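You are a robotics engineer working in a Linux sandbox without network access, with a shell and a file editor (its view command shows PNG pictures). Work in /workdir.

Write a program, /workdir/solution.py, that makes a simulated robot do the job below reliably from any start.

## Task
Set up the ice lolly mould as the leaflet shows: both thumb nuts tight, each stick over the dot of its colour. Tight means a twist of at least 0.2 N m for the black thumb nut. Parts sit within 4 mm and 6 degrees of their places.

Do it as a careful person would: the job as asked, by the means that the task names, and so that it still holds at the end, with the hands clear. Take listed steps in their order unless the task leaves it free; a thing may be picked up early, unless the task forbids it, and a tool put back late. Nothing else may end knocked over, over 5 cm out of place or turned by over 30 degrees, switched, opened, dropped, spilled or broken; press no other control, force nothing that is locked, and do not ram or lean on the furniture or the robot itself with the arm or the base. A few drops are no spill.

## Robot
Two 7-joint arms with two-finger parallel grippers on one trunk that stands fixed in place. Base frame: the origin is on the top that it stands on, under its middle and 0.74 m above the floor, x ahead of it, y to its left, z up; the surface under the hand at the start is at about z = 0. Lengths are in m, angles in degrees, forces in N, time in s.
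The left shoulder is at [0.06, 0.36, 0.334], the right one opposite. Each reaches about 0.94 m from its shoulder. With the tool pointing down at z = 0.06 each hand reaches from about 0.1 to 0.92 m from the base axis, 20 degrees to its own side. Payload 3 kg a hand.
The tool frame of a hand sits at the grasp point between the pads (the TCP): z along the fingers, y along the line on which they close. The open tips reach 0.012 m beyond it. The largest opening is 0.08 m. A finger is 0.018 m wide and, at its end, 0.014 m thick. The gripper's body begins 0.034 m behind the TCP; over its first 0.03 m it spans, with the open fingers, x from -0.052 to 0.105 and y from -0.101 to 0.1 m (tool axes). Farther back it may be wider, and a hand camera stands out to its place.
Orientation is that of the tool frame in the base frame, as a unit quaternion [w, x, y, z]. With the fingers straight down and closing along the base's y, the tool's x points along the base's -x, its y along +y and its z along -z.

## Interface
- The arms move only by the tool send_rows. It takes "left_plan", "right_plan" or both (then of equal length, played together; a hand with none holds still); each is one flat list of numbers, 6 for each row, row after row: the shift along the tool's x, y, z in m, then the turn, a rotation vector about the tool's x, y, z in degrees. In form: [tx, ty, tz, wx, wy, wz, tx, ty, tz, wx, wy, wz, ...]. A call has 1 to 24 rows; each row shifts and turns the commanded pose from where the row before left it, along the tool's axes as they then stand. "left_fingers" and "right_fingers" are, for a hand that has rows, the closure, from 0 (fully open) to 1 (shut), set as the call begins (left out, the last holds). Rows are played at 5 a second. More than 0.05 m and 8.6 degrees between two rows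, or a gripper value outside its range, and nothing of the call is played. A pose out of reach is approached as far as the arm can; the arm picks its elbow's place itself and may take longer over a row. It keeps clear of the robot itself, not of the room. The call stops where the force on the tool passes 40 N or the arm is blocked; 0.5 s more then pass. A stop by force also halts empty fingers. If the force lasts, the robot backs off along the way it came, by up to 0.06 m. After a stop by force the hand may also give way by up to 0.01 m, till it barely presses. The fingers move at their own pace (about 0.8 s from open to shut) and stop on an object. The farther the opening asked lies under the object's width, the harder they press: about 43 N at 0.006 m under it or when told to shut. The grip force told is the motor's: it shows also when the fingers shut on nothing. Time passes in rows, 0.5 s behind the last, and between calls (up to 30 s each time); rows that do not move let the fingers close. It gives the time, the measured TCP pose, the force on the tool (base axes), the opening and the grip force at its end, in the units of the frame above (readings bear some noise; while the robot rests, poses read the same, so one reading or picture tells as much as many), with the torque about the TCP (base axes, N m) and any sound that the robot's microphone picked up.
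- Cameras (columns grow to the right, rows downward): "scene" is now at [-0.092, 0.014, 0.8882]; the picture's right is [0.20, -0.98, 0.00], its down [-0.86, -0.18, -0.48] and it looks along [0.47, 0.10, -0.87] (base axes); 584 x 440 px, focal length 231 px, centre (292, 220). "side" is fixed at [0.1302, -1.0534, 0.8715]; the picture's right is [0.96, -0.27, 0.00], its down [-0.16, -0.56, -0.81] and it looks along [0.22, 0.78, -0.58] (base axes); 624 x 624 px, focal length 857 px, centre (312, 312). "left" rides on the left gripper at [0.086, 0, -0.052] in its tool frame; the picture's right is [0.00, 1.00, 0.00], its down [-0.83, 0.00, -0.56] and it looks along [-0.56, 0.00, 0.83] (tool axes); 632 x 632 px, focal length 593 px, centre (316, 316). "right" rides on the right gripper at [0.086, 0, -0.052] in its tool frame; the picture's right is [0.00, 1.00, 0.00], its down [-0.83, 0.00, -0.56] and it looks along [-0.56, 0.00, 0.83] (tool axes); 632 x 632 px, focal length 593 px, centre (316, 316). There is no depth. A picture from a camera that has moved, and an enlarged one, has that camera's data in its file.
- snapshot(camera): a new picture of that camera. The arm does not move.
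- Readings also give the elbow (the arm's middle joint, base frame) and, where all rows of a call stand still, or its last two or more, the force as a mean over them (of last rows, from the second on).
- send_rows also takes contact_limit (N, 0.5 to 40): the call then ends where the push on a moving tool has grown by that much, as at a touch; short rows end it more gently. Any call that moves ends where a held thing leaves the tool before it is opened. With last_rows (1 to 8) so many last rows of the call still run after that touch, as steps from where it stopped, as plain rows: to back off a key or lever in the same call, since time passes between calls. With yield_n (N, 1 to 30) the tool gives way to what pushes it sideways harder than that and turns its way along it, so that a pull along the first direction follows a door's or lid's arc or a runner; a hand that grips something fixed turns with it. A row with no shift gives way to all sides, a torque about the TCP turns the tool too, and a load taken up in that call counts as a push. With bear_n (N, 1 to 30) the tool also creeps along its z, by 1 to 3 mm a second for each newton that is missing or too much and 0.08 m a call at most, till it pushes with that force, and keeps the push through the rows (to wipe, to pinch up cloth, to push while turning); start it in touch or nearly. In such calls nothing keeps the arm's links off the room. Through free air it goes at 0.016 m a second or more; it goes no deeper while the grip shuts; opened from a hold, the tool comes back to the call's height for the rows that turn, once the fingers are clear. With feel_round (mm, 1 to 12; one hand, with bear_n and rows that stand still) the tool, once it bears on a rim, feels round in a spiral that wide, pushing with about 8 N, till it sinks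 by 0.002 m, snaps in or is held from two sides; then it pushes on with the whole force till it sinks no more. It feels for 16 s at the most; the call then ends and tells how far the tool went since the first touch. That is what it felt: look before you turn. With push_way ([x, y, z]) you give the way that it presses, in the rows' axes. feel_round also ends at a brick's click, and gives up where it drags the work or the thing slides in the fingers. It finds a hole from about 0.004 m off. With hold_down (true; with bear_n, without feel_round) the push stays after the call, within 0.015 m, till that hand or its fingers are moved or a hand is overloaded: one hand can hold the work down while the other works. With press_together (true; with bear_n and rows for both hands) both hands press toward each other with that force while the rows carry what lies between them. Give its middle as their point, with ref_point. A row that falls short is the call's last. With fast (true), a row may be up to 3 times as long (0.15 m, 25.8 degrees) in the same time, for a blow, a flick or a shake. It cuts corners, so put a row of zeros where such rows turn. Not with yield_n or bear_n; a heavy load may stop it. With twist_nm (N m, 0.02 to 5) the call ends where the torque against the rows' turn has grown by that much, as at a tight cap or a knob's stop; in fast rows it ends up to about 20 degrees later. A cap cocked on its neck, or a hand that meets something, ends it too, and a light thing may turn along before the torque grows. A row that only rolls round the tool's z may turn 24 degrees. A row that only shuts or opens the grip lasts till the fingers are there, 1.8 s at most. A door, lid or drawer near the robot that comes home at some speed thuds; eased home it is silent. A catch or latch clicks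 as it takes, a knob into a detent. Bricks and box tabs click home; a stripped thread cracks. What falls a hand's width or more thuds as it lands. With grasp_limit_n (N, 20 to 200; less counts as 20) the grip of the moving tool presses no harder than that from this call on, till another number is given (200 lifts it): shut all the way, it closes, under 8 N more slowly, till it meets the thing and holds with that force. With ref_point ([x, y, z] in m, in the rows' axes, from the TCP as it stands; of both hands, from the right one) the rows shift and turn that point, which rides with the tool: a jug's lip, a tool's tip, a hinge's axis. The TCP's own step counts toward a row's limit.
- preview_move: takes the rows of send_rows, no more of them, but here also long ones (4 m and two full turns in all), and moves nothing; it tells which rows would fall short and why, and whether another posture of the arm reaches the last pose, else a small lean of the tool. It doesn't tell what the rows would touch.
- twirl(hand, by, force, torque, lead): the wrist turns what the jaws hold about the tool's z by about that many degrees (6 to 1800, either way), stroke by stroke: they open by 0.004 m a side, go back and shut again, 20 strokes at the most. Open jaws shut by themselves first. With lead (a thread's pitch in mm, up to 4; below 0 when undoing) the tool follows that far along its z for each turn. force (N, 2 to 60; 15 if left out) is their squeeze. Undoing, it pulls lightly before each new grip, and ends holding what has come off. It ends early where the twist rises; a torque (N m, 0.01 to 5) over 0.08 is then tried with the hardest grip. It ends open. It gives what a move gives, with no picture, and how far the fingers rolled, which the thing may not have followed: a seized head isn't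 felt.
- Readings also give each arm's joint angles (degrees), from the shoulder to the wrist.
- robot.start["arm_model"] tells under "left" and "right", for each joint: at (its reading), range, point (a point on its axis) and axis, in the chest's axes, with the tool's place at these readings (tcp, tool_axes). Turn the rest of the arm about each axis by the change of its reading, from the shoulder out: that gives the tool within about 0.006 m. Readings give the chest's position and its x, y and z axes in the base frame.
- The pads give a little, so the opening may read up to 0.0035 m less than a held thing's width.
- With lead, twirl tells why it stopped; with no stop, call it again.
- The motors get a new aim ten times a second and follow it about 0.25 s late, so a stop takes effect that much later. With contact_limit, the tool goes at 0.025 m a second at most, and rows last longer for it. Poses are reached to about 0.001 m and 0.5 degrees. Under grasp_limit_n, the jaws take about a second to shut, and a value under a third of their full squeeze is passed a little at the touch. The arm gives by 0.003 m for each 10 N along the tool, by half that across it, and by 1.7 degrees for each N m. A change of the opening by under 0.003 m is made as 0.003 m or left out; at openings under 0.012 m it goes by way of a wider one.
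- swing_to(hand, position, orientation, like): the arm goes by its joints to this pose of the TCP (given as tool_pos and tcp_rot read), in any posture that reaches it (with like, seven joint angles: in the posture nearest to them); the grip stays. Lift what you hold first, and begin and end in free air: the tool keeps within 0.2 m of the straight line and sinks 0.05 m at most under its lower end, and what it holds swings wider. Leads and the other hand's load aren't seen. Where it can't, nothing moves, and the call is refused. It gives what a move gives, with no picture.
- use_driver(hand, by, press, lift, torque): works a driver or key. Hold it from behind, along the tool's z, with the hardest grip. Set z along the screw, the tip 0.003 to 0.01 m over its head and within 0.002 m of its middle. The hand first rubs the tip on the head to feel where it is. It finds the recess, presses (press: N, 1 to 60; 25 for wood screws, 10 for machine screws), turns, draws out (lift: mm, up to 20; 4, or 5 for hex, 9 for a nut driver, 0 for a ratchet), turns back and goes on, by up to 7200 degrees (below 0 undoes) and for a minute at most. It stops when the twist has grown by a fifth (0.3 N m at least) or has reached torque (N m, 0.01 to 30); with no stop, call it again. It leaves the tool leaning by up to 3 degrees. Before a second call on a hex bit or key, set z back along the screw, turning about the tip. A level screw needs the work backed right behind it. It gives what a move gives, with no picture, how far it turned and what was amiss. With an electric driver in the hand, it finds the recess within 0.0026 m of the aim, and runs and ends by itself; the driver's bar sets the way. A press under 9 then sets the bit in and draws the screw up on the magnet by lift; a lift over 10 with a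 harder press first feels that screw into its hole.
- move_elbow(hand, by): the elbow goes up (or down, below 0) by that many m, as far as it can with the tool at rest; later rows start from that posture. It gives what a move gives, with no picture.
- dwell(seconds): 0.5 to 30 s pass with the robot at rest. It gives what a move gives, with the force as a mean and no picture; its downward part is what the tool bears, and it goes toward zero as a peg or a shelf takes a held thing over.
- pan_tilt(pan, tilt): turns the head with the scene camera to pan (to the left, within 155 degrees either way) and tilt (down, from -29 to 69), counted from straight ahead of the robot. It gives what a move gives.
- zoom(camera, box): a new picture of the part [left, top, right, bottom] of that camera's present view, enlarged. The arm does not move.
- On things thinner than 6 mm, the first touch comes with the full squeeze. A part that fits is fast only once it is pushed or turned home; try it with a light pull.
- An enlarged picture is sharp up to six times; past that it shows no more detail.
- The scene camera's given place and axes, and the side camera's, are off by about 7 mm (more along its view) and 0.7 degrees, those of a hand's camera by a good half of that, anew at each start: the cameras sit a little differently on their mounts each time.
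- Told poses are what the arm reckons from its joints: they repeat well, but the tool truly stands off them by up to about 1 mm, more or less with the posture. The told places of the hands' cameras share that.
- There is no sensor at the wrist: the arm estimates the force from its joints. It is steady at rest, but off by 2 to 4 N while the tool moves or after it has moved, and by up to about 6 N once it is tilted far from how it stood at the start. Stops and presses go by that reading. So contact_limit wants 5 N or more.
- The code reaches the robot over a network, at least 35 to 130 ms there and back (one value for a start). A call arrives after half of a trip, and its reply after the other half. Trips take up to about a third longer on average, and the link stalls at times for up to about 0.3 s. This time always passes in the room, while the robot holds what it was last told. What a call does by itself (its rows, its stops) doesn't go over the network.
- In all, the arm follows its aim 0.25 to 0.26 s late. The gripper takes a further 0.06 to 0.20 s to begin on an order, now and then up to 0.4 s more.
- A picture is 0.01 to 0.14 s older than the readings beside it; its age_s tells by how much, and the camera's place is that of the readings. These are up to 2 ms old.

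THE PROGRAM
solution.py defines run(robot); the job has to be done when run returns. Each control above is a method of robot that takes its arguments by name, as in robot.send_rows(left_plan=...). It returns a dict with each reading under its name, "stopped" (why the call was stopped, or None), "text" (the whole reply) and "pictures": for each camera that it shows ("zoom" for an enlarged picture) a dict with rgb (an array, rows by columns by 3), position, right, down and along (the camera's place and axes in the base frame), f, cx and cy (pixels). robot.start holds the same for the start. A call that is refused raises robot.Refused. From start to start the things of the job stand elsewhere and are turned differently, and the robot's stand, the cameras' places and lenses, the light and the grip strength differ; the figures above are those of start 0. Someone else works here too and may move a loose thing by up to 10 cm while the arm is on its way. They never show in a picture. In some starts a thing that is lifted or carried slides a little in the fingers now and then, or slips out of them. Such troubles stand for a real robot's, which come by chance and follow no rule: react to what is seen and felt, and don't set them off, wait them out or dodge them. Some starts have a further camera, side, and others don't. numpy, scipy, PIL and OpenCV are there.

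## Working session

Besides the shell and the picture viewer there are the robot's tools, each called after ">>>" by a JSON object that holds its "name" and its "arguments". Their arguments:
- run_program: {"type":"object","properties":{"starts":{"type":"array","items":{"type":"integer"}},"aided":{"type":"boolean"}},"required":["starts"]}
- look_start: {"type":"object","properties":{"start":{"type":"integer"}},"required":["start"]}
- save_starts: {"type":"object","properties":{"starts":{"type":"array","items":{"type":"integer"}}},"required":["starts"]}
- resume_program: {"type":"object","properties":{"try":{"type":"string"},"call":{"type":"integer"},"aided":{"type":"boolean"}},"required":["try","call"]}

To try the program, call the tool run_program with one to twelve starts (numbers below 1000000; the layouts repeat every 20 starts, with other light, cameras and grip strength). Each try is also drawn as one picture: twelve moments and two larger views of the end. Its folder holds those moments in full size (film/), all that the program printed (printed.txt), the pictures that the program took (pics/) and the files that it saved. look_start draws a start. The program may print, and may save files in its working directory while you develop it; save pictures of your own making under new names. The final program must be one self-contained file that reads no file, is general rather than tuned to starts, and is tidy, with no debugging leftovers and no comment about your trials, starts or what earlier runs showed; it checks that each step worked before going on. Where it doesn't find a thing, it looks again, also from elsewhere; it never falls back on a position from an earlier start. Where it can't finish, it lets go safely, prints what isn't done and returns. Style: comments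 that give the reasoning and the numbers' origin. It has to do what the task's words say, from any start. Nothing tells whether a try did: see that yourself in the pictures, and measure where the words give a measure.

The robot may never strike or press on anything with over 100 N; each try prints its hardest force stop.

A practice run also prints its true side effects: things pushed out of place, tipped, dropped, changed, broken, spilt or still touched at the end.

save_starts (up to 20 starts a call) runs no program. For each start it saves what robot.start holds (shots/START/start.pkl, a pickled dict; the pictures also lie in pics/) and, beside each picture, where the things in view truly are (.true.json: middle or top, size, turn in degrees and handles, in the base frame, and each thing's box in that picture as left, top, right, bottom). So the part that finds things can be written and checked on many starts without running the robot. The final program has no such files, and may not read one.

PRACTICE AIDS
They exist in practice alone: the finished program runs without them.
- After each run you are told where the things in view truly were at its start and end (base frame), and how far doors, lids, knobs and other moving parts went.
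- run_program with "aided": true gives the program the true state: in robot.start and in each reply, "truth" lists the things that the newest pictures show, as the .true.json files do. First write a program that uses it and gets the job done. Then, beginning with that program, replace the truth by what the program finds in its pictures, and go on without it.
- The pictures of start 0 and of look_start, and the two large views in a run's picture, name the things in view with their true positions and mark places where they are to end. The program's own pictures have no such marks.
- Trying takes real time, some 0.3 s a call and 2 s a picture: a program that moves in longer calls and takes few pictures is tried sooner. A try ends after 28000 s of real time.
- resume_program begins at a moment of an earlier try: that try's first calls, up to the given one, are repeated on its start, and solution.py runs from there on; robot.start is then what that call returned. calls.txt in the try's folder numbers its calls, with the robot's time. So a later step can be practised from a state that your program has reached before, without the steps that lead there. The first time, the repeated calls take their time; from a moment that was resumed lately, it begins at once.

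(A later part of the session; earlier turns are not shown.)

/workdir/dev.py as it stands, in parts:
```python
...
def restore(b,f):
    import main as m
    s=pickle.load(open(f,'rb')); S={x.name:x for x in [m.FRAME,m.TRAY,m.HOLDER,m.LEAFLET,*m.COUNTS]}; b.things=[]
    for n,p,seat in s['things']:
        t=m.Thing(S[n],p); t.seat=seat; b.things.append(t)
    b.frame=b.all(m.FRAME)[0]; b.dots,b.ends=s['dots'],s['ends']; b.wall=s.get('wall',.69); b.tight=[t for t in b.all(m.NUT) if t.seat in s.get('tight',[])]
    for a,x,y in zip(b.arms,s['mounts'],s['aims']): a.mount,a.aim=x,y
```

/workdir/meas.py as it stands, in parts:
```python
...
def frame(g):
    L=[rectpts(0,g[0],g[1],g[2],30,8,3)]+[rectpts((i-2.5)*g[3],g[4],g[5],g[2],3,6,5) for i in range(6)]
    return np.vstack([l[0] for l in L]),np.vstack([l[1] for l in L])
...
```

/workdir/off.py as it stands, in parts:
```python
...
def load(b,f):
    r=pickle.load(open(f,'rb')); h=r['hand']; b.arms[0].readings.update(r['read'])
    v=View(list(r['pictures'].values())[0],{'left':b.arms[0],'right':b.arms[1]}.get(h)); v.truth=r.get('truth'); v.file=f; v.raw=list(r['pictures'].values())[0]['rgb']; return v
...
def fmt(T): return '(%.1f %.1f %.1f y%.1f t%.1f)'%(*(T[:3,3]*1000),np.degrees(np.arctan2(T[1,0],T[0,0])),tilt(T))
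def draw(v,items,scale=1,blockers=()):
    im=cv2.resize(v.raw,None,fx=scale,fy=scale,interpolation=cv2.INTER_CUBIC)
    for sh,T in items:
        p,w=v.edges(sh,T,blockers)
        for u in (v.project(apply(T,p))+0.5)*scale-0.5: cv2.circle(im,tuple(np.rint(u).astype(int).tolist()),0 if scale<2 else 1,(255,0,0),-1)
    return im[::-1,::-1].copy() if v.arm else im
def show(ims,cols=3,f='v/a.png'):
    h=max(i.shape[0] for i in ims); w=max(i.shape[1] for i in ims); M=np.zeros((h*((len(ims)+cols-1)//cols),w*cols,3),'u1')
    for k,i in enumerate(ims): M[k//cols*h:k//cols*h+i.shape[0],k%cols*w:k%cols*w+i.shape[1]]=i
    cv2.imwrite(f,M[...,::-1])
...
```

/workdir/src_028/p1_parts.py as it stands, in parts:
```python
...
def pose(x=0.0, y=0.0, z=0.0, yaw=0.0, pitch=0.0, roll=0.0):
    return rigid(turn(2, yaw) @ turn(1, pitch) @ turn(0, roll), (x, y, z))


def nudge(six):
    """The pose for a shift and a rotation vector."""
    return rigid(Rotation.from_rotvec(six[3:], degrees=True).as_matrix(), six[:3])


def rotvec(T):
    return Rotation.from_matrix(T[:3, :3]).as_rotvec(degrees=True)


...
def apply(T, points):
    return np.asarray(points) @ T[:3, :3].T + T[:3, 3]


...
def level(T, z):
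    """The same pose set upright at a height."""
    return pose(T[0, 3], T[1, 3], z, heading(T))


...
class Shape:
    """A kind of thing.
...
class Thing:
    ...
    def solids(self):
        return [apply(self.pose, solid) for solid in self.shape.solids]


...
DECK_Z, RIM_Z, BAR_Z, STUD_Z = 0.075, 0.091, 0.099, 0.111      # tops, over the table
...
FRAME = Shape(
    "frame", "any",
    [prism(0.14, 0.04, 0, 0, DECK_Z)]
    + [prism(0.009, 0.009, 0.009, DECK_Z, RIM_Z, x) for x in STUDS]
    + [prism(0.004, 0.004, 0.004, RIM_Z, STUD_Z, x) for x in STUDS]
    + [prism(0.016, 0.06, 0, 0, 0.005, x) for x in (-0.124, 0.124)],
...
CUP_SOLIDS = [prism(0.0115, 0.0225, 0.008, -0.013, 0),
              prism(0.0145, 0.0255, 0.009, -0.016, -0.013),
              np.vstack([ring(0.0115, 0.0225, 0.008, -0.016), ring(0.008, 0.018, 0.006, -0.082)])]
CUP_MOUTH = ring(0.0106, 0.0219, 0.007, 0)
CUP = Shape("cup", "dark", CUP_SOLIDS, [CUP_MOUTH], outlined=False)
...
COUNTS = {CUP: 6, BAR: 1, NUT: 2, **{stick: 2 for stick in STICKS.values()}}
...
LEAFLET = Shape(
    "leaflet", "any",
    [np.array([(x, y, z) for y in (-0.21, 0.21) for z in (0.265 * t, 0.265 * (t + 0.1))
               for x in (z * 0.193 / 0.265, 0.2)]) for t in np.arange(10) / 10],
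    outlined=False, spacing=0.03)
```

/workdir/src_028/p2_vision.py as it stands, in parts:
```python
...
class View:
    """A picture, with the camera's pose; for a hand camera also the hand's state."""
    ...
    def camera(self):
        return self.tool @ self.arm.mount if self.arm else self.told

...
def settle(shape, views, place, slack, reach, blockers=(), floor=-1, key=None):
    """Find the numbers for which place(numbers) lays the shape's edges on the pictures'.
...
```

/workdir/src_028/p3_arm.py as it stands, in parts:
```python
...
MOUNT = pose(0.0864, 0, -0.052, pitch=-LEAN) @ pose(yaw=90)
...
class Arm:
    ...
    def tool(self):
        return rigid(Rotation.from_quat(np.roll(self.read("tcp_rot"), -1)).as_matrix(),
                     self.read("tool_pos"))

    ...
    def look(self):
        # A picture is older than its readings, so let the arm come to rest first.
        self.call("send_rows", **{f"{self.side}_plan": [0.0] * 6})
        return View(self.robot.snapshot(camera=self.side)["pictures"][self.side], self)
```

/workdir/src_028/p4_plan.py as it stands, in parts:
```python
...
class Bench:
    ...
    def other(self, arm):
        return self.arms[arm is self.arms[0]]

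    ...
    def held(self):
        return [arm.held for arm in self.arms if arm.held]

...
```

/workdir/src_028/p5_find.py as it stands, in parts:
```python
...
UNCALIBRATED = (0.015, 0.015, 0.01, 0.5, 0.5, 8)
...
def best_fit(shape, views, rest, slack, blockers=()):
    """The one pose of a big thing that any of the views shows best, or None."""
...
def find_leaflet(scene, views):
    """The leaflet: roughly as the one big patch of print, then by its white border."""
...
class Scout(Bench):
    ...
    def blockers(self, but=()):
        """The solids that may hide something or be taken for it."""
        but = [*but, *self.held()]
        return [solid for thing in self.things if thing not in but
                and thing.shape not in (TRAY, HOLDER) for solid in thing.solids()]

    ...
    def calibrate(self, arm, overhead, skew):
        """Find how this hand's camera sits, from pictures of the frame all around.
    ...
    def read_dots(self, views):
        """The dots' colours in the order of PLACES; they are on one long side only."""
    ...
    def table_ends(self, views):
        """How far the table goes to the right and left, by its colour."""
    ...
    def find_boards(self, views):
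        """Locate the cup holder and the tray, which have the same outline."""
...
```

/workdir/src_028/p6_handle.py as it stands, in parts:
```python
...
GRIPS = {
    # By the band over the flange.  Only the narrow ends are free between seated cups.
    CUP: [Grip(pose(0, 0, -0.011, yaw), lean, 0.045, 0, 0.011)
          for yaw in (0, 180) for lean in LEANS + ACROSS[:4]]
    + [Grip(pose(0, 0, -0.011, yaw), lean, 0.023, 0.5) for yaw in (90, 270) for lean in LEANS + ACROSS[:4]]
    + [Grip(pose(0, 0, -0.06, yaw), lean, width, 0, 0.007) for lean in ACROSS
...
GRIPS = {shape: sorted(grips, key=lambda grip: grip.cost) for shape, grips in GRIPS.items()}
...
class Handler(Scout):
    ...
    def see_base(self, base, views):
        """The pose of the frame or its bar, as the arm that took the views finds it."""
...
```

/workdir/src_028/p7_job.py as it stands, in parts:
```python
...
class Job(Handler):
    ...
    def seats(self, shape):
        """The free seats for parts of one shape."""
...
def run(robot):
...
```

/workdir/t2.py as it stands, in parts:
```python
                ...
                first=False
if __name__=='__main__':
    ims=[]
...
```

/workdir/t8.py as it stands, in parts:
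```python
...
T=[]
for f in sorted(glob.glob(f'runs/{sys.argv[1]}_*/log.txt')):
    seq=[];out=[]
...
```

View /workdir/v/a.png

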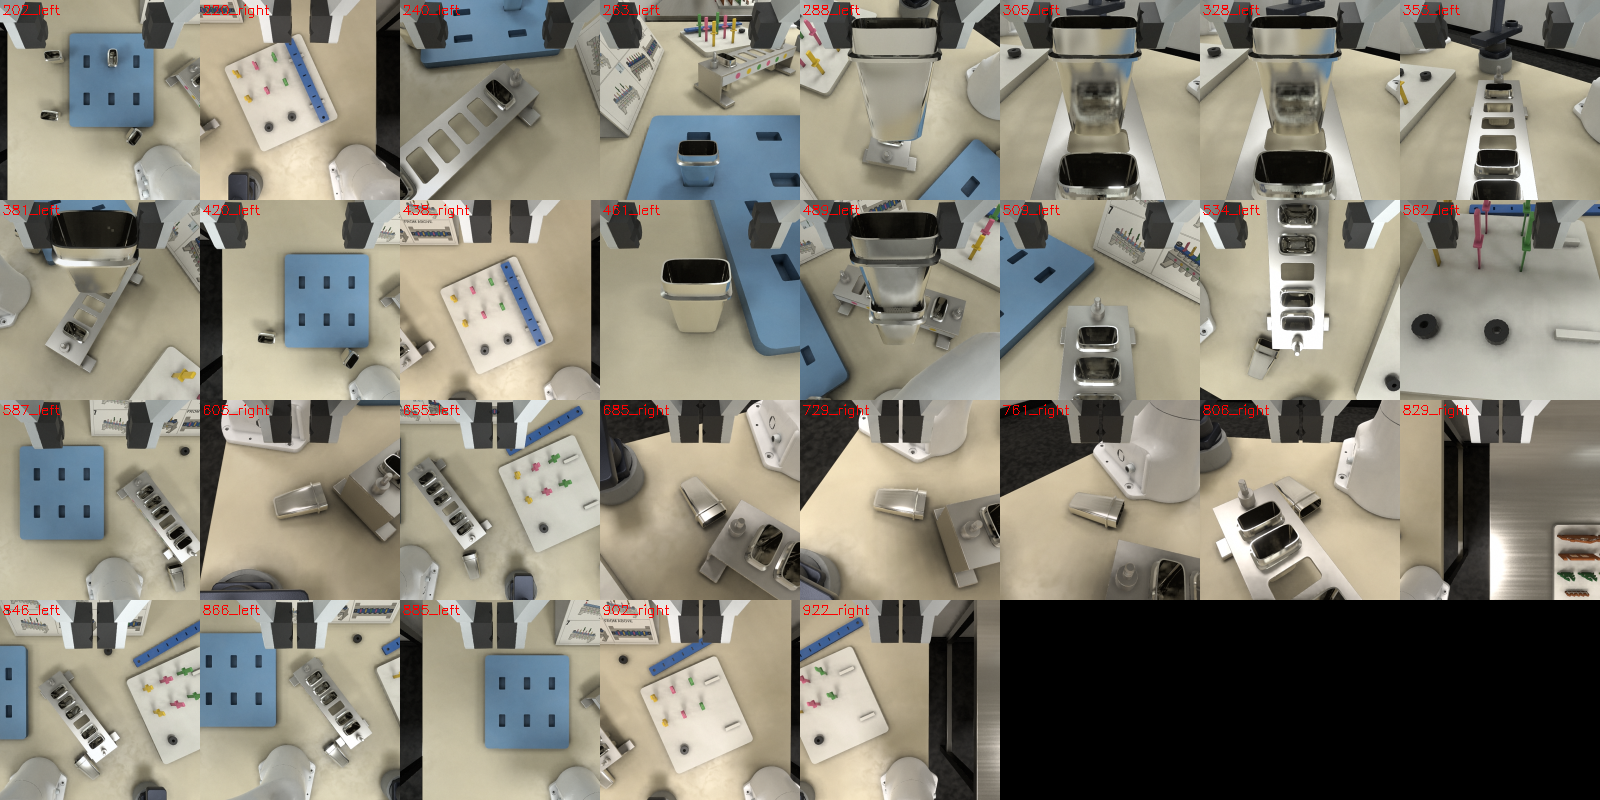

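```bash
cd /workdir
cat src/p1_parts.py src/p2_vision.py
```

```text
"""Set up the ice lolly mould: cups, guide bar, thumb nuts, then the sticks.

There is no depth picture, so every thing is located by fitting the edges of its
known shape to the pictures.  The fits are under a millimetre wide, less than the
error of the arm and of the cameras' mounts; a part is therefore measured in the
hand, in the same picture as the place where it goes, before it is lowered.
Lengths are in m, angles in degrees, poses are 4 x 4 matrices in the base frame.
"""
import contextlib
import functools
import itertools

import cv2
import numpy as np
from numpy.linalg import inv, norm
from scipy.optimize import linear_sum_assignment
from scipy.spatial.distance import cdist
from scipy.spatial.transform import Rotation
from dev import log, fmt, save  #DEV


# ---------------------------------------------------------------- geometry

def turn(axis, degrees):
    """Rotation matrices about axis 0, 1 or 2, one for each angle given."""
    a = np.radians(np.asarray(degrees, float))
    i, j = (axis + 1) % 3, (axis + 2) % 3
    R = np.zeros(a.shape + (3, 3))
    R[..., axis, axis] = 1
    R[..., i, i] = R[..., j, j] = np.cos(a)
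    R[..., j, i], R[..., i, j] = np.sin(a), -np.sin(a)
    return R


def rigid(R, p):
    T = np.eye(4)
    T[:3, :3], T[:3, 3] = R, p
    return T


def pose(x=0.0, y=0.0, z=0.0, yaw=0.0, pitch=0.0, roll=0.0):
    return rigid(turn(2, yaw) @ turn(1, pitch) @ turn(0, roll), (x, y, z))


def nudge(six):
    """The pose for a shift and a rotation vector."""
    return rigid(Rotation.from_rotvec(six[3:], degrees=True).as_matrix(), six[:3])


def rotvec(T):
    return Rotation.from_matrix(T[:3, :3]).as_rotvec(degrees=True)


def raised(T, dz):
    return pose(z=dz) @ T


def above(tool, height):
    """The tool raised in the plane of its pads, so that what lies between them stays so."""
    return pose(*height * unit((0, 0, 1) - tool[2, 1] * tool[:3, 1])) @ tool


def blend(A, B, t):
    """The pose at a share t of the straight way between two poses."""
    return pose(*t * (B - A)[:3, 3]) @ A @ nudge(np.r_[0, 0, 0, t * rotvec(inv(A) @ B)])


def apply(T, points):
    return np.asarray(points) @ T[:3, :3].T + T[:3, 3]


def apart(A, B):
    """Distance and angle between two poses."""
    return norm(A[:3, 3] - B[:3, 3]), norm(rotvec(inv(A) @ B))


def near(A, B, distance, angle):
    d, a = apart(A, B)
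    return d <= distance and a <= angle


def tilt(T):
    return np.degrees(np.arccos(np.clip(T[2, 2], -1, 1)))


def heading(T):
    return np.degrees(np.arctan2(T[1, 0], T[0, 0]))


def level(T, z):
    """The same pose set upright at a height."""
    return pose(T[0, 3], T[1, 3], z, heading(T))


def grid(*axes):
    return np.stack(np.meshgrid(*axes, indexing="ij"), -1).reshape(-1, len(axes))


def unit(v):
    return v / (norm(v, axis=-1, keepdims=True) + 1e-12)


def ring(hx, hy, corner, z, x=0.0, y=0.0):
    """A level rectangle with round corners, anticlockwise; hx and hy are half sizes."""
    points = []
    for quarter, (sx, sy) in enumerate([(1, 1), (-1, 1), (-1, -1), (1, -1)]):
        for a in np.radians(90 * quarter + np.linspace(0, 90, 6)):
            points.append((x + sx * (hx - corner) + corner * np.cos(a),
                           y + sy * (hy - corner) + corner * np.sin(a), z))
    return np.array(points)


def prism(hx, hy, corner, bottom, top, x=0.0, y=0.0, rounded=False):
    """The corners of an upright convex solid; if rounded, its level edges are round too."""
    levels = corner * np.array([(0, 1), (0.3, 0.3), (1, 0)] if rounded else [(0, 0)])
    return np.vstack([ring(hx - less, hy - less, corner - less, z, x, y)
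                      for less, inset in levels for z in (bottom + inset, top - inset)])


def along(loop, spacing):
    """Evenly spaced points on a closed polygon, and its direction at each."""
    steps = np.roll(loop, -1, 0) - loop
    ends = np.cumsum(norm(steps, axis=1))
    count = max(12, int(ends[-1] / spacing))
    at = (np.arange(count) + 0.5) / count * ends[-1]
    side = np.searchsorted(ends, at)
    way = unit(steps[side])
    return loop[side] + steps[side] - way * (ends[side] - at)[:, None], way


def skin(solid, spacing):
    """Points all over the box around a solid, for the checks of clearance."""
    low, high = solid.min(0), solid.max(0)
    p = grid(*(np.linspace(a, b, int(np.ceil((b - a) / spacing)) + 1) for a, b in zip(low, high)))
    return p[(np.isclose(p, low) | np.isclose(p, high)).any(1)]


# ---------------------------------------------------------------- the things
# All sizes are those of the product, measured in calibrated close pictures.

class Shape:
    """A kind of thing.

    key: the picture channel (see View.key) in which it stands out.
    solids: convex pieces; with outlined, their silhouette counts as an edge.
    rims: further edges, on faces that look up.  Seen from above, a rim has the
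    high side of the key on its left, so holes run clockwise.
    """

    def __init__(self, name, key, solids, rims=(), outlined=True, spacing=0.008):
        self.name, self.key, self.solids = name, key, solids
        self.rims, self.outlined = rims, outlined
        self.corners = np.vstack(solids)
        self.box = np.array([self.corners.min(0), self.corners.max(0)])
        self.middle = self.box.mean(0)
        self.skin = np.vstack([skin(solid, spacing) for solid in solids])
        self.depth = -self.box[0, 2]        # from the origin down to its foot


class Thing:
    def __init__(self, shape, where):
        self.shape, self.pose = shape, where
        self.seat = None        # index of its pocket, stud or slot, once it is there

    @property
    def centre(self):
        return apply(self.pose, self.shape.middle)

    def solids(self):
        return [apply(self.pose, solid) for solid in self.shape.solids]


PLACES = 0.036 * (np.arange(6) - 2.5)       # pockets, slots and dots along the frame
STUDS = (-0.126, 0.126)
DECK_Z, RIM_Z, BAR_Z, STUD_Z = 0.075, 0.091, 0.099, 0.111      # tops, over the table
DOT_Y, DOT_Z = 0.040, 0.060
BOARD_Z = 0.020                             # thickness of the tray and the cup holder
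COLOURS = ("pink", "yellow", "green")       # in the leaflet's order, steps 5 to 7

# Origin on the table under its middle, x along its length.
FRAME = Shape(
    "frame", "any",
    [prism(0.14, 0.04, 0, 0, DECK_Z)]
    + [prism(0.009, 0.009, 0.009, DECK_Z, RIM_Z, x) for x in STUDS]
    + [prism(0.004, 0.004, 0.004, RIM_Z, STUD_Z, x) for x in STUDS]
    + [prism(0.016, 0.06, 0, 0, 0.005, x) for x in (-0.124, 0.124)],
    [ring(0.1399, 0.0399, 0, DECK_Z)]
    + [ring(0.0124, 0.0233, 0.004, DECK_Z, x)[::-1] for x in PLACES],
    outlined=False, spacing=0.01)

# The parts have their origin in the middle of their top.
CUP_SOLIDS = [prism(0.0115, 0.0225, 0.008, -0.013, 0),
              prism(0.0145, 0.0255, 0.009, -0.016, -0.013),
              np.vstack([ring(0.0115, 0.0225, 0.008, -0.016), ring(0.008, 0.018, 0.006, -0.082)])]
CUP_MOUTH = ring(0.0106, 0.0219, 0.007, 0)
CUP = Shape("cup", "dark", CUP_SOLIDS, [CUP_MOUTH], outlined=False)
CUP_SIDE = Shape("cup", "any", CUP_SOLIDS)      # as it looks where its mouth doesn't show
FILLED = Shape("frame", "any", FRAME.solids,    # with its cups, which cover the pockets
               FRAME.rims[:1] + [CUP_MOUTH + (x, 0, RIM_Z) for x in PLACES], outlined=False)
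BAR = Shape(
    "guide bar", "blue", [prism(0.14, 0.015, 0.004, -0.008, 0)],
    [ring(0.002, 0.0056, 0, 0, x)[::-1] for x in PLACES]
    + [ring(0.0045, 0.0045, 0.0045, 0, x)[::-1] for x in STUDS])
NUT = Shape("thumb nut", "dark", [prism(0.0134, 0.0134, 0.0134, -0.0104, 0),
                                  prism(0.007, 0.007, 0.007, -0.015, -0.0104)])
HANDLE = 0.042              # from a stick's top to the underside of its collar
BLADE = np.vstack([ring(0.00125, half, 0.0002, z) for half, z in     # its end is rounded
                   ((0.0049, -0.040), (0.0049, -0.096), (0.0041, -0.0995), (0.0016, -0.102))])
STICKS = {colour: Shape(colour + " stick", colour,
                        [prism(0.0029, 0.0064, 0.0019, -0.040, 0, rounded=True),
                         prism(0.0055, 0.012, 0.0015, -HANDLE, -0.038, rounded=True), BLADE])
          for colour in COLOURS}

COUNTS = {CUP: 6, BAR: 1, NUT: 2, **{stick: 2 for stick in STICKS.values()}}


def resting(shape, **turns):
    """The pose of a part that is turned like this and set on the table, over the origin."""
    T = pose(**turns) @ pose(*-shape.middle)
    return raised(T, -apply(T, shape.corners)[:, 2].min())


# How each part can come to rest, the handiest way first.  Flange and collar prop
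# a lying cup and stick up by a few degrees.
RESTS = {CUP: [resting(CUP), resting(CUP, pitch=84.4), resting(CUP, roll=83.5), resting(CUP, pitch=180)],
         BAR: [resting(BAR), resting(BAR, roll=90)],
         NUT: [resting(NUT), resting(NUT, pitch=90), resting(NUT, pitch=180)],
         **{stick: [resting(stick, pitch=94), resting(stick, roll=98.5)] for stick in STICKS.values()}}

# All the ways in which a fallen part may be turned, about 0.012 m apart at its ends.
ATTITUDES = {shape: Rotation.from_euler(axes, grid(*angles), degrees=True).as_matrix()
             for shape, axes, *angles in [
                 (CUP, "ZYZ", range(0, 360, 15), range(0, 181, 15), range(0, 180, 45)),
                 (BAR, "ZYX", range(0, 180, 4), range(-24, 25, 6), (0, 90)),
                 (NUT, "ZYZ", range(0, 360, 30), range(0, 181, 30), [0]),
                 *[(stick, "ZYZ", range(0, 360, 12), range(0, 181, 15), (0, 90)) for stick in STICKS.values()]]}

TRAY = Shape("tray", "any", [prism(0.135, 0.15, 0.012, -BOARD_Z, 0)],
             [ring(0.135, 0.15, 0.012, 0)], outlined=False, spacing=0.012)
TRAY_SLOTS = list(itertools.product((-0.095, -0.035, 0.025), (0.02, 0.10)))
HOLDER = Shape("cup holder", "blue", [prism(0.135, 0.15, 0.012, -BOARD_Z, 0)], spacing=0.012)

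# A board that leans back, as a stair of thin slabs; origin under its front edge.
LEAFLET = Shape(
    "leaflet", "any",
    [np.array([(x, y, z) for y in (-0.21, 0.21) for z in (0.265 * t, 0.265 * (t + 0.1))
               for x in (z * 0.193 / 0.265, 0.2)]) for t in np.arange(10) / 10],
    outlined=False, spacing=0.03)


# ---------------------------------------------------------------- seeing

# Each key is high on its own colour and about zero or less on grey and on the others.
KEYS = {"dark": lambda r, g, b: -(r + g + b) / 3,
        "pink": lambda r, g, b: r - g,
        "yellow": lambda r, g, b: np.minimum(r, g) - b,
        "green": lambda r, g, b: g - np.maximum(r, b),
        "blue": lambda r, g, b: b - r}
# The share of a pixel's brightness that the key reaches on that colour, taken half
# way between the part itself and the beige table under a colour cast.
PURITY = {"pink": 0.38, "yellow": 0.33, "green": 0.2, "blue": 0.25}
# A step of the key (of 255) that is surely an edge and not grain.  Bare steel on
# the table ("any": all three colours, either way round) is the faintest.
STEP = {"any": 8, "dark": 20, "pink": 15, "yellow": 15, "green": 10, "blue": 10}


def pick(image, uv):
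    """Bilinear samples of an image at a 2-d array of pixel positions."""
    uv = uv.astype(np.float32)
    values = cv2.remap(image, uv[..., 0], uv[..., 1], cv2.INTER_LINEAR,
                       borderMode=cv2.BORDER_REPLICATE)
    return values.reshape(uv.shape[:2] + (-1,))


def within(uv, polygon, margin=0.0):
    """Which pixels lie in an anticlockwise convex polygon grown by the margin."""
    way = unit(np.roll(polygon, -1, 0) - polygon)
    inward = way[:, ::-1] * (1, -1)
    return (uv @ inward.T - (polygon * inward).sum(1) >= -margin).all(-1)


class View:
    """A picture, with the camera's pose; for a hand camera also the hand's state."""

    def __init__(self, picture, arm=None):
        self.rgb = cv2.GaussianBlur(np.asarray(picture["rgb"], np.float32), (0, 0), 0.7)
        self.f = picture["f"]
        self.centre = np.array([picture["cx"], picture["cy"]]) - 0.5     # to array indices
        self.size = np.array(self.rgb.shape[1::-1])
        axes = np.stack([picture["right"], picture["down"], picture["along"]], 1)
        self.told = rigid(Rotation.from_matrix(axes).as_matrix(), picture["position"])
        self.arm, self.keys, self.fingers = arm, {"any": self.rgb}, []
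        self.held, self.load = None, []
        if arm:
            # The picture's axes have a digit more than the tool's quaternion.
            self.tool = rigid((self.told @ inv(MOUNT))[:3, :3], arm.tool[:3, 3])
            self.fingers = [apply(self.tool, solid) for solid in finger_solids(arm.gap)]
            if arm.held:
                arm.held.pose = self.tool @ inv(arm.grasp)
                self.held, self.load = arm.held.shape, arm.held.solids()

    @property
    def camera(self):
        return self.tool @ self.arm.mount if self.arm else self.told

    def key(self, name):
        if name not in self.keys:
            key = KEYS[name](*cv2.split(self.rgb))
            # Against a stick, the differences among all other things must count for nothing.
            self.keys[name] = (key - PURITY[name] / 2 * self.rgb.max(2)).clip(0) if name in COLOURS else key
        return self.keys[name]

    def project(self, points):
        c = apply(inv(self.camera), points)
        return self.centre + self.f * c[..., :2] / np.maximum(c[..., 2:], 0.005)

    def ground(self, uv, z):
        """Where the rays through pixels come down to a height; NaN if they don't."""
        eye, flat = self.camera[:3, 3], (uv - self.centre) / self.f
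        rays = flat @ self.camera[:3, :2].T + self.camera[:3, 2]
        return eye + rays * (z - eye[2]) / np.where(rays[..., 2:] < 0, rays[..., 2:], np.nan)

    def shows(self, uv):
        return ((uv > 3) & (uv < self.size - 4)).all(-1)

    def hull(self, points):
        """Indices of the points on the silhouette, anticlockwise as seen."""
        rays = apply(inv(self.camera), points)
        ahead = unit(unit(rays).mean(0))       # a plane that has them all in front
        right = unit(np.cross((0, 1, 0), ahead))
        flat = rays @ np.stack([right, np.cross(ahead, right)], 1) / (rays @ ahead)[:, None]
        return cv2.convexHull(flat.astype(np.float32), clockwise=True, returnPoints=False)[:, 0]

    def covered(self, points, solids, margin):
        """Which points are in line with one of the solids, grown by margin pixels."""
        eye = self.camera[:3, 3]
        rays = unit(points - eye)
        hit = np.zeros(points.shape[:-1], bool)
        for solid in solids:
            cone = solid[self.hull(solid)] - eye
            walls = unit(np.cross(np.roll(cone, -1, 0), cone))
            hit |= (rays @ walls.T > -margin / self.f).all(-1)
        return hit

    def mask(self, blockers):
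        """A picture that is 0 on the fingers, their load and these solids, and else 1."""
        free = np.zeros(self.size[::-1], np.float32)
        free[3:-3, 3:-3] = 1
        for solid in [*self.fingers, *self.load, *blockers]:
            if apply(inv(self.camera), solid)[:, 2].min() > 0.01:
                cv2.fillConvexPoly(free, self.project(solid[self.hull(solid)]).astype(np.int32), 0)
        return free

    def colours(self, points):
        """The colours at those of the points that the picture shows."""
        uv = self.project(points)
        seen = self.shows(uv) & ~self.covered(points, self.fingers, 3)
        return pick(self.rgb, uv[None])[0][seen]

    def share(self, points, colour):
        """The share of all the points that are seen to have this colour."""
        rgb = self.colours(points)
        return np.sum(KEYS[colour](*rgb.T) > PURITY[colour] * (rgb.max(1) + 10)) / len(points)

    def aspect(self, shape, where):
        """The shape as this camera has it: from under 20 degrees a cup's mouth is a sliver."""
        eye = unit(apply(inv(where), self.camera[:3, 3]))
        return CUP_SIDE if shape is CUP and (eye[2] < 0.34 or tilt(where) > 25) else shape

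    def edges(self, shape, where, blockers=(), floor=-1):
        """Points (in the thing's own frame) and directions of the edges on show."""
        eye = apply(inv(where), self.camera[:3, 3])
        spacing = 5 * norm(eye) / self.f        # about five pixels
        found = [along(rim, spacing) for rim in shape.rims if eye[2] > rim[0, 2]]
        solids = [apply(where, solid) for solid in shape.solids] if shape.outlined else []
        for i, solid in enumerate(solids):
            points, ways = along(shape.solids[i][self.hull(solid)], spacing)
            free = ~self.covered(apply(where, points), solids[:i] + solids[i + 1:], 2)
            found.append((points[free], ways[free]))
        if not found:
            return np.zeros((2, 0, 3))
        points, ways = map(np.vstack, zip(*found))
        world = apply(where, points)
        blockers = [*self.fingers, *blockers, *(self.load if shape is not self.held else [])]
        seen = self.shows(self.project(world)) & ~self.covered(world, blockers, 4)
        seen &= world[:, 2] > floor
        return points[seen], ways[seen]

    def normals(self, where, points, ways):
        """Pixel positions of edge points, and the directions to their high side."""
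        uv = self.project(apply(where, points))
        way = unit(self.project(apply(where, points + 1e-4 * ways)) - uv)
        return uv, way[:, ::-1] * (1, -1)

    def steps(self, key, uv, normals, reach):
        """The key's step over two pixels, at each half pixel across each edge."""
        at = np.arange(-reach - 1.5, reach + 1.6, 0.5)
        profile = pick(self.key(key), uv[:, None] + normals[:, None] * at[:, None])
        step = profile[:, 4:] - profile[:, :-4]
        return at[2:-2], norm(step, axis=2) if key == "any" else step[..., 0]

    def snap(self, key, uv, normals, reach):
        """How far across each edge the picture has it, and whether it has one."""
        at, step = self.steps(key, uv, normals, reach)
        before, here, after = step[:, :-2], step[:, 1:-1], step[:, 2:]
        peaks = (here >= before) & (here > after) & (here > STEP[key])
        # Nearness counts for more than strength: highlights run beside many edges.
        merit = peaks * np.sqrt(np.abs(here)) * np.exp(-(at[1:-1] / reach) ** 2)
        best = np.arange(len(uv)), merit.argmax(1)
        a, b, c = before[best], here[best], after[best]
        return at[1:-1][best[1]] + 0.25 * (a - c) / np.minimum(a - 2 * b + c, -1e-3), peaks[best]

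    def slide(self, key, uv, normals, reach):
        """The shift of all the edges together that lays most of them on edges."""
        at, step = self.steps(key, uv, normals, 1.5 * reach)
        strength = np.tanh(step / (2 * STEP[key])).clip(0).astype(np.float32)
        strength = cv2.blur(cv2.dilate(strength, np.ones((1, 5))), (5, 1))
        span = np.linspace(-reach, reach, 2 * int(min(reach, 20)) + 1)
        shifts = grid(span, span)
        index = np.rint((shifts @ normals.T - at[0]) * 2).astype(int)
        merit = strength[np.arange(len(uv)), index].mean(1)
        return shifts[np.argmax(merit - 0.05 * norm(shifts, axis=1) / reach)]


def settle(shape, views, place, slack, reach, blockers=(), floor=-1, key=None):
    """Find the numbers for which place(numbers) lays the shape's edges on the pictures'.

    slack is how far each number may be expected to stray from zero, reach how many
    pixels the edges may be off.  Also returns the share of the edges that were found.
    """
    slack = np.asarray(slack, float)
    x = np.zeros(len(slack))
    aspects = [view.aspect(shape, place(x)) for view in views]
    for stage, span in enumerate(np.minimum((8, 6, 4, 3, 2, 2), reach)):
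        where, marks, wanted = place(x * slack), [], 0
        if stage in (0, 2):
            edges = [view.edges(shape, where, blockers, floor) for view, shape in zip(views, aspects)]
        for view, shape, (points, ways) in zip(views, aspects, edges):
            if len(points) < 8:
                continue
            uv, normals = view.normals(where, points, ways)
            # Its colour finds a stick, but makes it a pixel too thin or too thick, which
            # would put it 2 mm off along the view.  So its plain edges have the last word.
            channel = key or ("any" if shape.key in COLOURS and stage > 2 else shape.key)
            if stage == 0:
                uv = uv + view.slide(channel, uv, normals, reach)
            across, seen = view.snap(channel, uv, normals, span)
            marks.append((view, points[seen], normals[seen], ((uv * normals).sum(1) + across)[seen]))
            wanted += len(points)
        if sum(len(mark[1]) for mark in marks) < 8:
            return place(0 * slack), 0.0

        def misses(x):
            where = place(x * slack)
            return np.concatenate([(view.project(apply(where, points)) * normals).sum(1) - aim
                                   for view, points, normals, aim in marks])

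        for _ in range(3):
            miss = misses(x)
            J = np.stack([(misses(x + 1e-3 * e) - miss) / 1e-3 for e in np.eye(len(x))], 1)
            # Stray edges are weighted down.  Neighbouring points err alike, so a
            # picture counts as 100 readings at the most, each good to half the span.
            weight = min(1, 100 * len(marks) / len(miss)) * 4 / (span ** 2 + (3 * miss) ** 2)
            x -= np.linalg.solve(J.T * weight @ J + np.eye(len(x)), J.T * weight @ miss + x)
    return place(x * slack), np.sum(np.abs(misses(x)) < 1.5) / wanted


def fit(shape, guess, views, slack, reach=15, blockers=(), floor=-1, key=None):
    """The pose near the guess that fits the views.  slack: x, y, z and the turns about
    them, in level axes that are headed like the thing."""
    axes = level(guess, guess[2, 3])
    rest = inv(axes) @ guess
    return settle(shape, views, lambda six: axes @ nudge(six) @ rest, slack, reach, blockers, floor, key)


def direction_maps(image, key, spread, valid=1):
    """One map of edge strength for each of 16 directions, spread over some cells.
    An edge that runs the wrong way counts against a match, so that clutter scores nothing."""
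    slopes = np.stack(np.gradient(image, axis=(0, 1)), -1)
    steepest = norm(slopes, axis=-1).argmax(-1)[..., None, None]
    slope = np.take_along_axis(slopes, steepest, 2)[:, :, 0]
    strength, facing = np.tanh(1.5 * norm(slope, axis=-1) / STEP[key]) * valid, unit(slope)
    maps = []
    for a in np.arange(16) * np.pi / 8:
        c = facing @ np.float32([np.cos(a), np.sin(a)])
        c = np.abs(c) if key == "any" else c.clip(0)
        widened = cv2.dilate(strength * (1.3 * c ** 4 - 0.3), np.ones((spread, spread)))
        maps.append(cv2.blur(widened, (spread, spread), anchor=((spread - 1) // 2,) * 2))
    return np.array(maps)


def votes(maps, cells, normals, size):
    """How well edges at these cells match the maps, for each shift up to size."""
    total = np.zeros(size, np.float32)
    for (i, j), k in zip(cells, np.rint(np.arctan2(normals[:, 1], normals[:, 0]) * 8 / np.pi).astype(int)):
        total += maps[k, i:i + size[0], j:j + size[1]]
    return total


def scan(view, shape, rest, yaws, count, blockers=(), around=None):
    """Search a picture for a thing that rests in the pose rest, shifted and turned.

    The picture is redrawn as a map at the thing's height, where its edges keep
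    their size.  around: (x, y, half width) of the part to search, else the bench.
    Returns up to count poses, the likeliest first.
    """
    loops = [apply(rest, rim) for rim in shape.rims if rest[2, 2] > 0.5]
    hulls = [apply(rest, solid) for solid in shape.solids if shape.outlined]
    hulls = [h[cv2.convexHull(h[:, :2].astype(np.float32), returnPoints=False)[:, 0]] for h in hulls]
    extent = norm(np.vstack(loops + hulls)[:, :2], axis=1).max()
    cell = 0.001 if extent < 0.12 else 0.002
    marks = [along(loop, 3 * cell) for loop in loops]
    for i, hull in enumerate(hulls):
        points, ways = along(hull, 4 * cell)
        free = np.ones(len(points), bool)
        for other in hulls[:i] + hulls[i + 1:]:
            free &= ~within(points[:, :2], other[::-1, :2])
        marks.append((points[free], ways[free]))
    points, ways = map(np.vstack, zip(*marks))
    height = points[:, 2].mean()

    low, high = np.array(BENCH)
    foot = view.ground(grid((0, 1), (0, 1)) * view.size, height)[:, :2]
    if np.isfinite(foot).all():
        low, high = np.maximum(low, foot.min(0)), np.minimum(high, foot.max(0))
    if around is not None:
        low = np.maximum(low, np.array(around[:2]) - around[2])
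        high = np.minimum(high, np.array(around[:2]) + around[2])
    nx, ny = ((high - low) / cell).astype(int)
    if min(nx, ny) < 1:
        return []
    pad = int(extent / cell) + 2
    gx, gy = np.meshgrid(np.arange(-pad, nx + pad), np.arange(-pad, ny + pad), indexing="ij")
    uv = view.project(np.stack([low[0] + cell * gx, low[1] + cell * gy, height + 0 * gx], -1))
    maps = direction_maps(pick(view.key(shape.key), uv), shape.key, 2, pick(view.mask(blockers), uv)[..., 0] > 0.99)
    best, best_yaw = np.zeros((2, nx, ny), np.float32)
    for yaw in yaws:
        total = votes(maps, np.rint(points @ turn(2, yaw)[:2].T / cell).astype(int) + pad,
                      ways @ turn(2, yaw + 90).T, (nx, ny))
        best_yaw[total > best] = yaw
        best = np.maximum(best, total)
    found = []
    while len(found) < count and best.max() > 0.25 * len(points):
        i, j = np.unravel_index(best.argmax(), best.shape)
        found.append(pose(low[0] + cell * i, low[1] + cell * j, 0, best_yaw[i, j]) @ rest)
        cv2.circle(best, (int(j), int(i)), int(0.018 / cell), 0, -1)
    return found


def hunt(shape, views, middle, taken):
    """The likeliest poses of a part in any attitude, up to 0.06 m aside of a point and
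    0.02 m off its height, but not at the points taken.  Several views give the depth."""
    steps = np.arange(-20, 21) * 0.003
    places = middle + grid(steps, steps, steps[13:-13])
    places = places[cdist(places, np.reshape(taken, (-1, 3))).min(1, initial=1) > 0.018]
    outline = CUP_SIDE if shape is CUP else shape
    pad = int(norm(np.diff(shape.box, axis=0)) / 0.002)
    sheets = []
    for view in views:      # shrunk to cells of 0.002 m
        count = int(view.size[0] * apply(inv(view.camera), middle)[2] / view.f / 0.002)
        small = cv2.resize(view.key(outline.key), (count, count), interpolation=cv2.INTER_AREA)
        maps = direction_maps(np.atleast_3d(small).swapaxes(0, 1), outline.key, 3)
        scale = count / view.size[0]
        at = ((view.project(places) + 0.5) * scale).astype(int).clip(0, count - 1) @ (count, 1)
        sheets.append((view, np.pad(maps, ((0, 0), (pad, pad), (pad, pad))), count, scale, at))
    found = []
    for R in ATTITUDES[shape]:
        where = rigid(R, middle - R @ shape.middle)
        total = np.where(places[:, 2] - middle[2] + apply(where, shape.corners)[:, 2].min() > -0.008, 0, -np.inf)
        for view, maps, count, scale, at in sheets if total.max() == 0 else ():
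            uv, normals = view.normals(where, *(part[::2] for part in view.edges(outline, where)))
            cells = np.rint((uv - view.project(middle)) * scale).astype(int) + pad
            total += votes(maps, cells, normals, (count, count)).flat[at] - 0.3 * len(cells)
        found.append((total.max(), pose(*places[total.argmax()] - middle) @ where))
    return [where for _, where in sorted(found, key=lambda entry: -entry[0])[:25]]
```

```bash
cd /workdir && export OMP_NUM_THREADS=1 && cat > offp.py <<'E'
"""offline from pics/ of a run without dev logs"""
from off import *
import json,os
def pview(b,run,n,gap=0.08):
    f=glob.glob(f'runs/{run}/pics/{n:03d}_*.png')[0]; p=json.load(open(f[:-3]+'json')); p['rgb']=cv2.imread(f)[...,::-1].copy()
    side=f[:-4].split('_')[-1]
    if side=='scene': return View(p)
    arm=b.arms[side=='right']; T=View(p).told@inv(MOUNT)
    arm.readings.update({side+'_tool_pos':T[:3,3],side+'_tcp_rot':np.roll(Rotation.from_matrix(T[:3,:3]).as_quat(),1),side+'_finger_gap':gap})
    v=View(p,arm); v.raw=p['rgb']; return v
def pjob(run):
    s=int(run.split('start')[1])%20
    class R: Refused=Exception; start=pickle.load(open(f'shots/{s}/start.pkl','rb'))
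    b=Job(R); f=f'runs/{run}/cal.pkl'
    if not os.path.exists(f):
        ns=sorted(int(os.path.basename(x).split('_')[0]) for x in glob.glob(f'runs/{run}/pics/*.png')); ns=[n for n in ns if n][:15]
        A=[pview(b,run,n) for n in ns]; sc=A[0]; V=A[1:7]
        b.things=[Thing(LEAFLET,find_leaflet(sc,V))]
        b.frame=Thing(FRAME,level(best_fit(FRAME,V,pose(),UNCALIBRATED,b.blockers()),0)); b.things.append(b.frame); W=[]
        for a in b.arms[::-1]:
            L=[v for v in A[7:] if v.arm is a and abs(norm(v.camera[:3,3]-apply(b.frame.pose,(0,0,DECK_Z)))-.29)<.02]+[None]*4; b.view_of=lambda *x:L.pop(0)
            W+=b.calibrate(a,[v for v in V if v.arm is a],0)
        b.read_dots(W); b.ends=b.table_ends(V); b.find_boards(V); del b.view_of
        pickle.dump(dict(things=[(t.shape.name,t.pose,t.seat) for t in b.things],mounts=[a.mount for a in b.arms],aims=[a.aim for a in b.arms],dots=b.dots,ends=b.ends),open(f,'wb'))
    dev.restore(b,f); return b
def seat_all(b,*shapes):
    for sh in shapes:
        for s in b.seats(sh):
            t=Thing(sh,s.pose); t.seat=s.index; b.things.append(t)
E
for s in 85 92; do python -c "
from offp import *
b=pjob('028_start$s'); print(fmt(b.frame.pose),b.dots)"; done &
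for s in 95 99 81; do python -c "
from offp import *
b=pjob('028_start$s'); print(fmt(b.frame.pose),b.dots)"; done; wait; S=200 C=8 ./pn 028_start99 258 356; sed -n '245,335p' runs/028_start99/calls.txt | awk '{printf "%s:%s:%s ",$1,$2,substr($4,1,2)}' | cut -c1-1200
```

```text
(323.8 -174.7 0.0 y90.0 t0.0) ['yellow', 'green', 'pink', 'green', 'yellow', 'pink']
(200.8 149.5 0.0 y7.7 t0.0) ['yellow', 'green', 'pink', 'green', 'yellow', 'pink']
(272.8 222.2 0.0 y37.1 t0.0) ['yellow', 'green', 'pink', 'green', 'yellow', 'pink']
(346.8 206.1 0.0 y89.8 t0.0) ['yellow', 'green', 'pink', 'green', 'yellow', 'pink']
(281.2 -210.4 0.0 y91.8 t0.0) ['yellow', 'green', 'pink', 'green', 'yellow', 'pink']
21
245:558.3:sw 246:559.2:se 247:559.4:sn 248:565.2:sw 249:566.0:se 250:566.2:sn 251:569.8:sw 252:570.6:se 253:570.7:sn 254:572.4:se 255:573.2:se 256:573.3:sn 257:575.3:se 258:576.3:se 259:577.5:se 260:578.3:se 261:578.5:sn 262:580.1:se 263:581.0:se 264:581.1:sn 265:582.0:se 266:582.8:se 267:582.9:sn 268:584.7:se 269:584.8:pr 270:586.3:se 271:586.4:pr 272:587.8:se 273:588.0:pr 274:589.4:se 275:593.7:sw 276:594.6:se 277:594.7:sn 278:597.9:sw 279:598.7:se 280:598.8:sn 281:604.7:sw 282:605.5:se 283:605.6:sn 284:609.5:sw 285:610.3:se 286:610.4:sn 287:612.1:se 288:612.9:se 289:613.0:sn 290:614.8:se 291:615.8:se 292:616.9:se 293:618.1:se 294:618.9:se 295:619.1:sn 296:620.7:se 297:621.6:se 298:621.7:sn 299:623.4:se 300:624.5:se 301:625.7:se 302:626.5:se 303:626.6:sn 304:628.3:se 305:629.1:se 306:629.2:sn 307:631.4:se 308:634.7:se 309:635.7:se 310:637.1:se 311:638.5:se 312:639.4:se 313:639.5:sn 314:643.4:se 315:647.1:sw 316:647.9:se 317:648.0:sn 318:649.9:se 319:650.7:se 320:650.8:sn 321:653.3:se 322:655.0:se 323:656.3:se 324:657.9:se 325:660.1:sw 326:661.0:se 327:661.1:sn 328:663.0:se 329:663.2:pr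 330:664.6:se 331:664.7:pr 332:666.1:se 333:668.7:sw 334:669.9:se 335:670.8:se 
```

View /workdir/v/a.png

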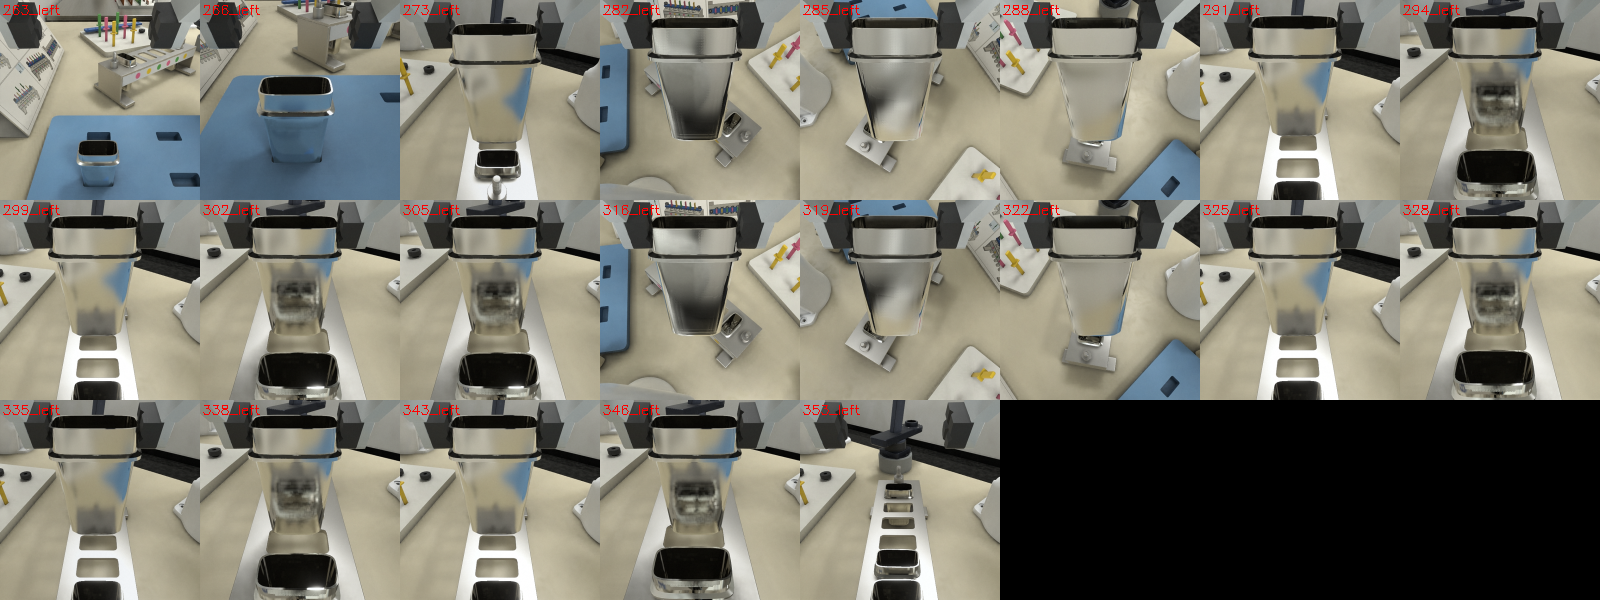

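```bash
cd /workdir && export OMP_NUM_THREADS=1 && cat > t9.py <<'E'
# held part data set: (name, view, grip)
from offp import *
def grip_of(shape,lean,at):
    c=[g for g in GRIPS[shape] if g.lean==lean and fmt(g.at).replace('-0.0','0.0')==at.replace('-0.0','0.0')]
    return c[0] if c else None
def held_dev(run,name,every=1):
    out=[]
    for d in sorted(glob.glob(f'runs/{run}*')):
        b=None; g=None
        for l in open(d+'/log.txt'):
            if l.startswith('PLAN'):
                m=re.match(r'PLAN (.*) (left|right) \S+ \S+ (\S+) \S+ \d (\(.*?\))',l); sh={s.name:s for s in COUNTS}[m[1]]; g=grip_of(sh,int(m[3]),m[4]) if name in m[1] else None
            if l.startswith('DETOUR'): g=None
            if 'snapshot' in l: n=int(l.split()[0][1:])
            if l.startswith('held') and g: out.append((d,n,sh,g))
    for d,n,sh,g in out[::every]:
        b,v=at(d,n); yield f'{d[14:]}#{n}',b,hold(b,v,sh,g),g
def hold(b,v,sh,g):
    a=v.arm; a.held=Thing(sh,v.tool@inv(g.tool)); a.grip=g; a.grasp=g.tool; v.held=sh; v.load=a.held.solids(); return v
def held_pics(run,ns,sh,lean):
    g=[g for g in GRIPS[sh] if g.lean==lean][0]
    for n in ns:
        b=pjob(run); yield f'{run[9:]}#{n}',b,hold(b,pview(b,run,n,g.width),sh,g),g
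if __name__=='__main__':
  HC=Shape('cup','any',CUP_SOLIDS,[CUP_MOUTH])
  ims=[]
  for name,b,v,g in [*held_pics('028_start85',(154,157,165,175),CUP,-10),*held_pics('028_start99',(273,291,294,299,346),CUP,-20),*held_dev('027','cup',11)]:
    v.held=HC; res=[]; t=time.time()
    for p in range(-21,22,3):
        guess=g.tool@pose(pitch=-p)
        w,s=settle(HC,[v],lambda six:v.tool@nudge(six)@inv(guess),(.003,.0007,.003,1,3,1),25)
        D=inv(v.tool)@w@g.tool; res.append((s,p,rotvec(D)[1],D[0,3]*1e3,D[2,3]*1e3,w))
    best=max(res,key=lambda r:r[0]); other=max([r for r in res if abs(r[2]-best[2])>2],key=lambda r:r[0])
    print(name,g.lean,'best %.2f from %d: pitch %.1f x %.1f z %.1f'%best[:5],'| next %.2f %d %.1f'%other[:3],'| zero %.2f %d %.1f'%res[7][:3],'%.1fs'%(time.time()-t))
    ims.append(draw(v,[(HC,best[5])])[:500,130:500])
  show([cv2.resize(i,None,fx=.7,fy=.7,interpolation=cv2.INTER_AREA) for i in ims[0:12:2]],6)
E
python t9.py
```

```text
Traceback (most recent call last):
  File "/workdir/t9.py", line 27, in <module>
    for name,b,v,g in [*held_pics('028_start85',(154,157,165,175),CUP,-10),*held_pics('028_start99',(273,291,294,299,346),CUP,-20),*held_dev('027','cup',11)]:
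                      ^^^^^^^^^^^^^^^^^^^^^^^^^^^^^^^^^^^^^^^^^^^^^^^^^^^^^^^^^^^^^^^^^^^^^^^^^^^^^^^^^^^^^^^^^^^^^^^^^^^^^^^^^^^^^^^^^^^^^^^^^^^^^^^^^^^^^^^
  File "/workdir/t9.py", line 23, in held_pics
    b=pjob(run); yield f'{run[9:]}#{n}',b,hold(b,pview(b,run,n,g.width),sh,g),g
                                                 ~~~~~^^^^^^^^^^^^^^^^^
  File "/workdir/offp.py", line 5, in pview
    f=glob.glob(f'runs/{run}/pics/{n:03d}_*.png')[0]; p=json.load(open(f[:-3]+'json')); p['rgb']=cv2.imread(f)[...,::-1].copy()
      ~~~~~~~~~~~~~~~~~~~~~~~~~~~~~~~~~~~~~~~~~~~^^^
IndexError: list index out of range
```

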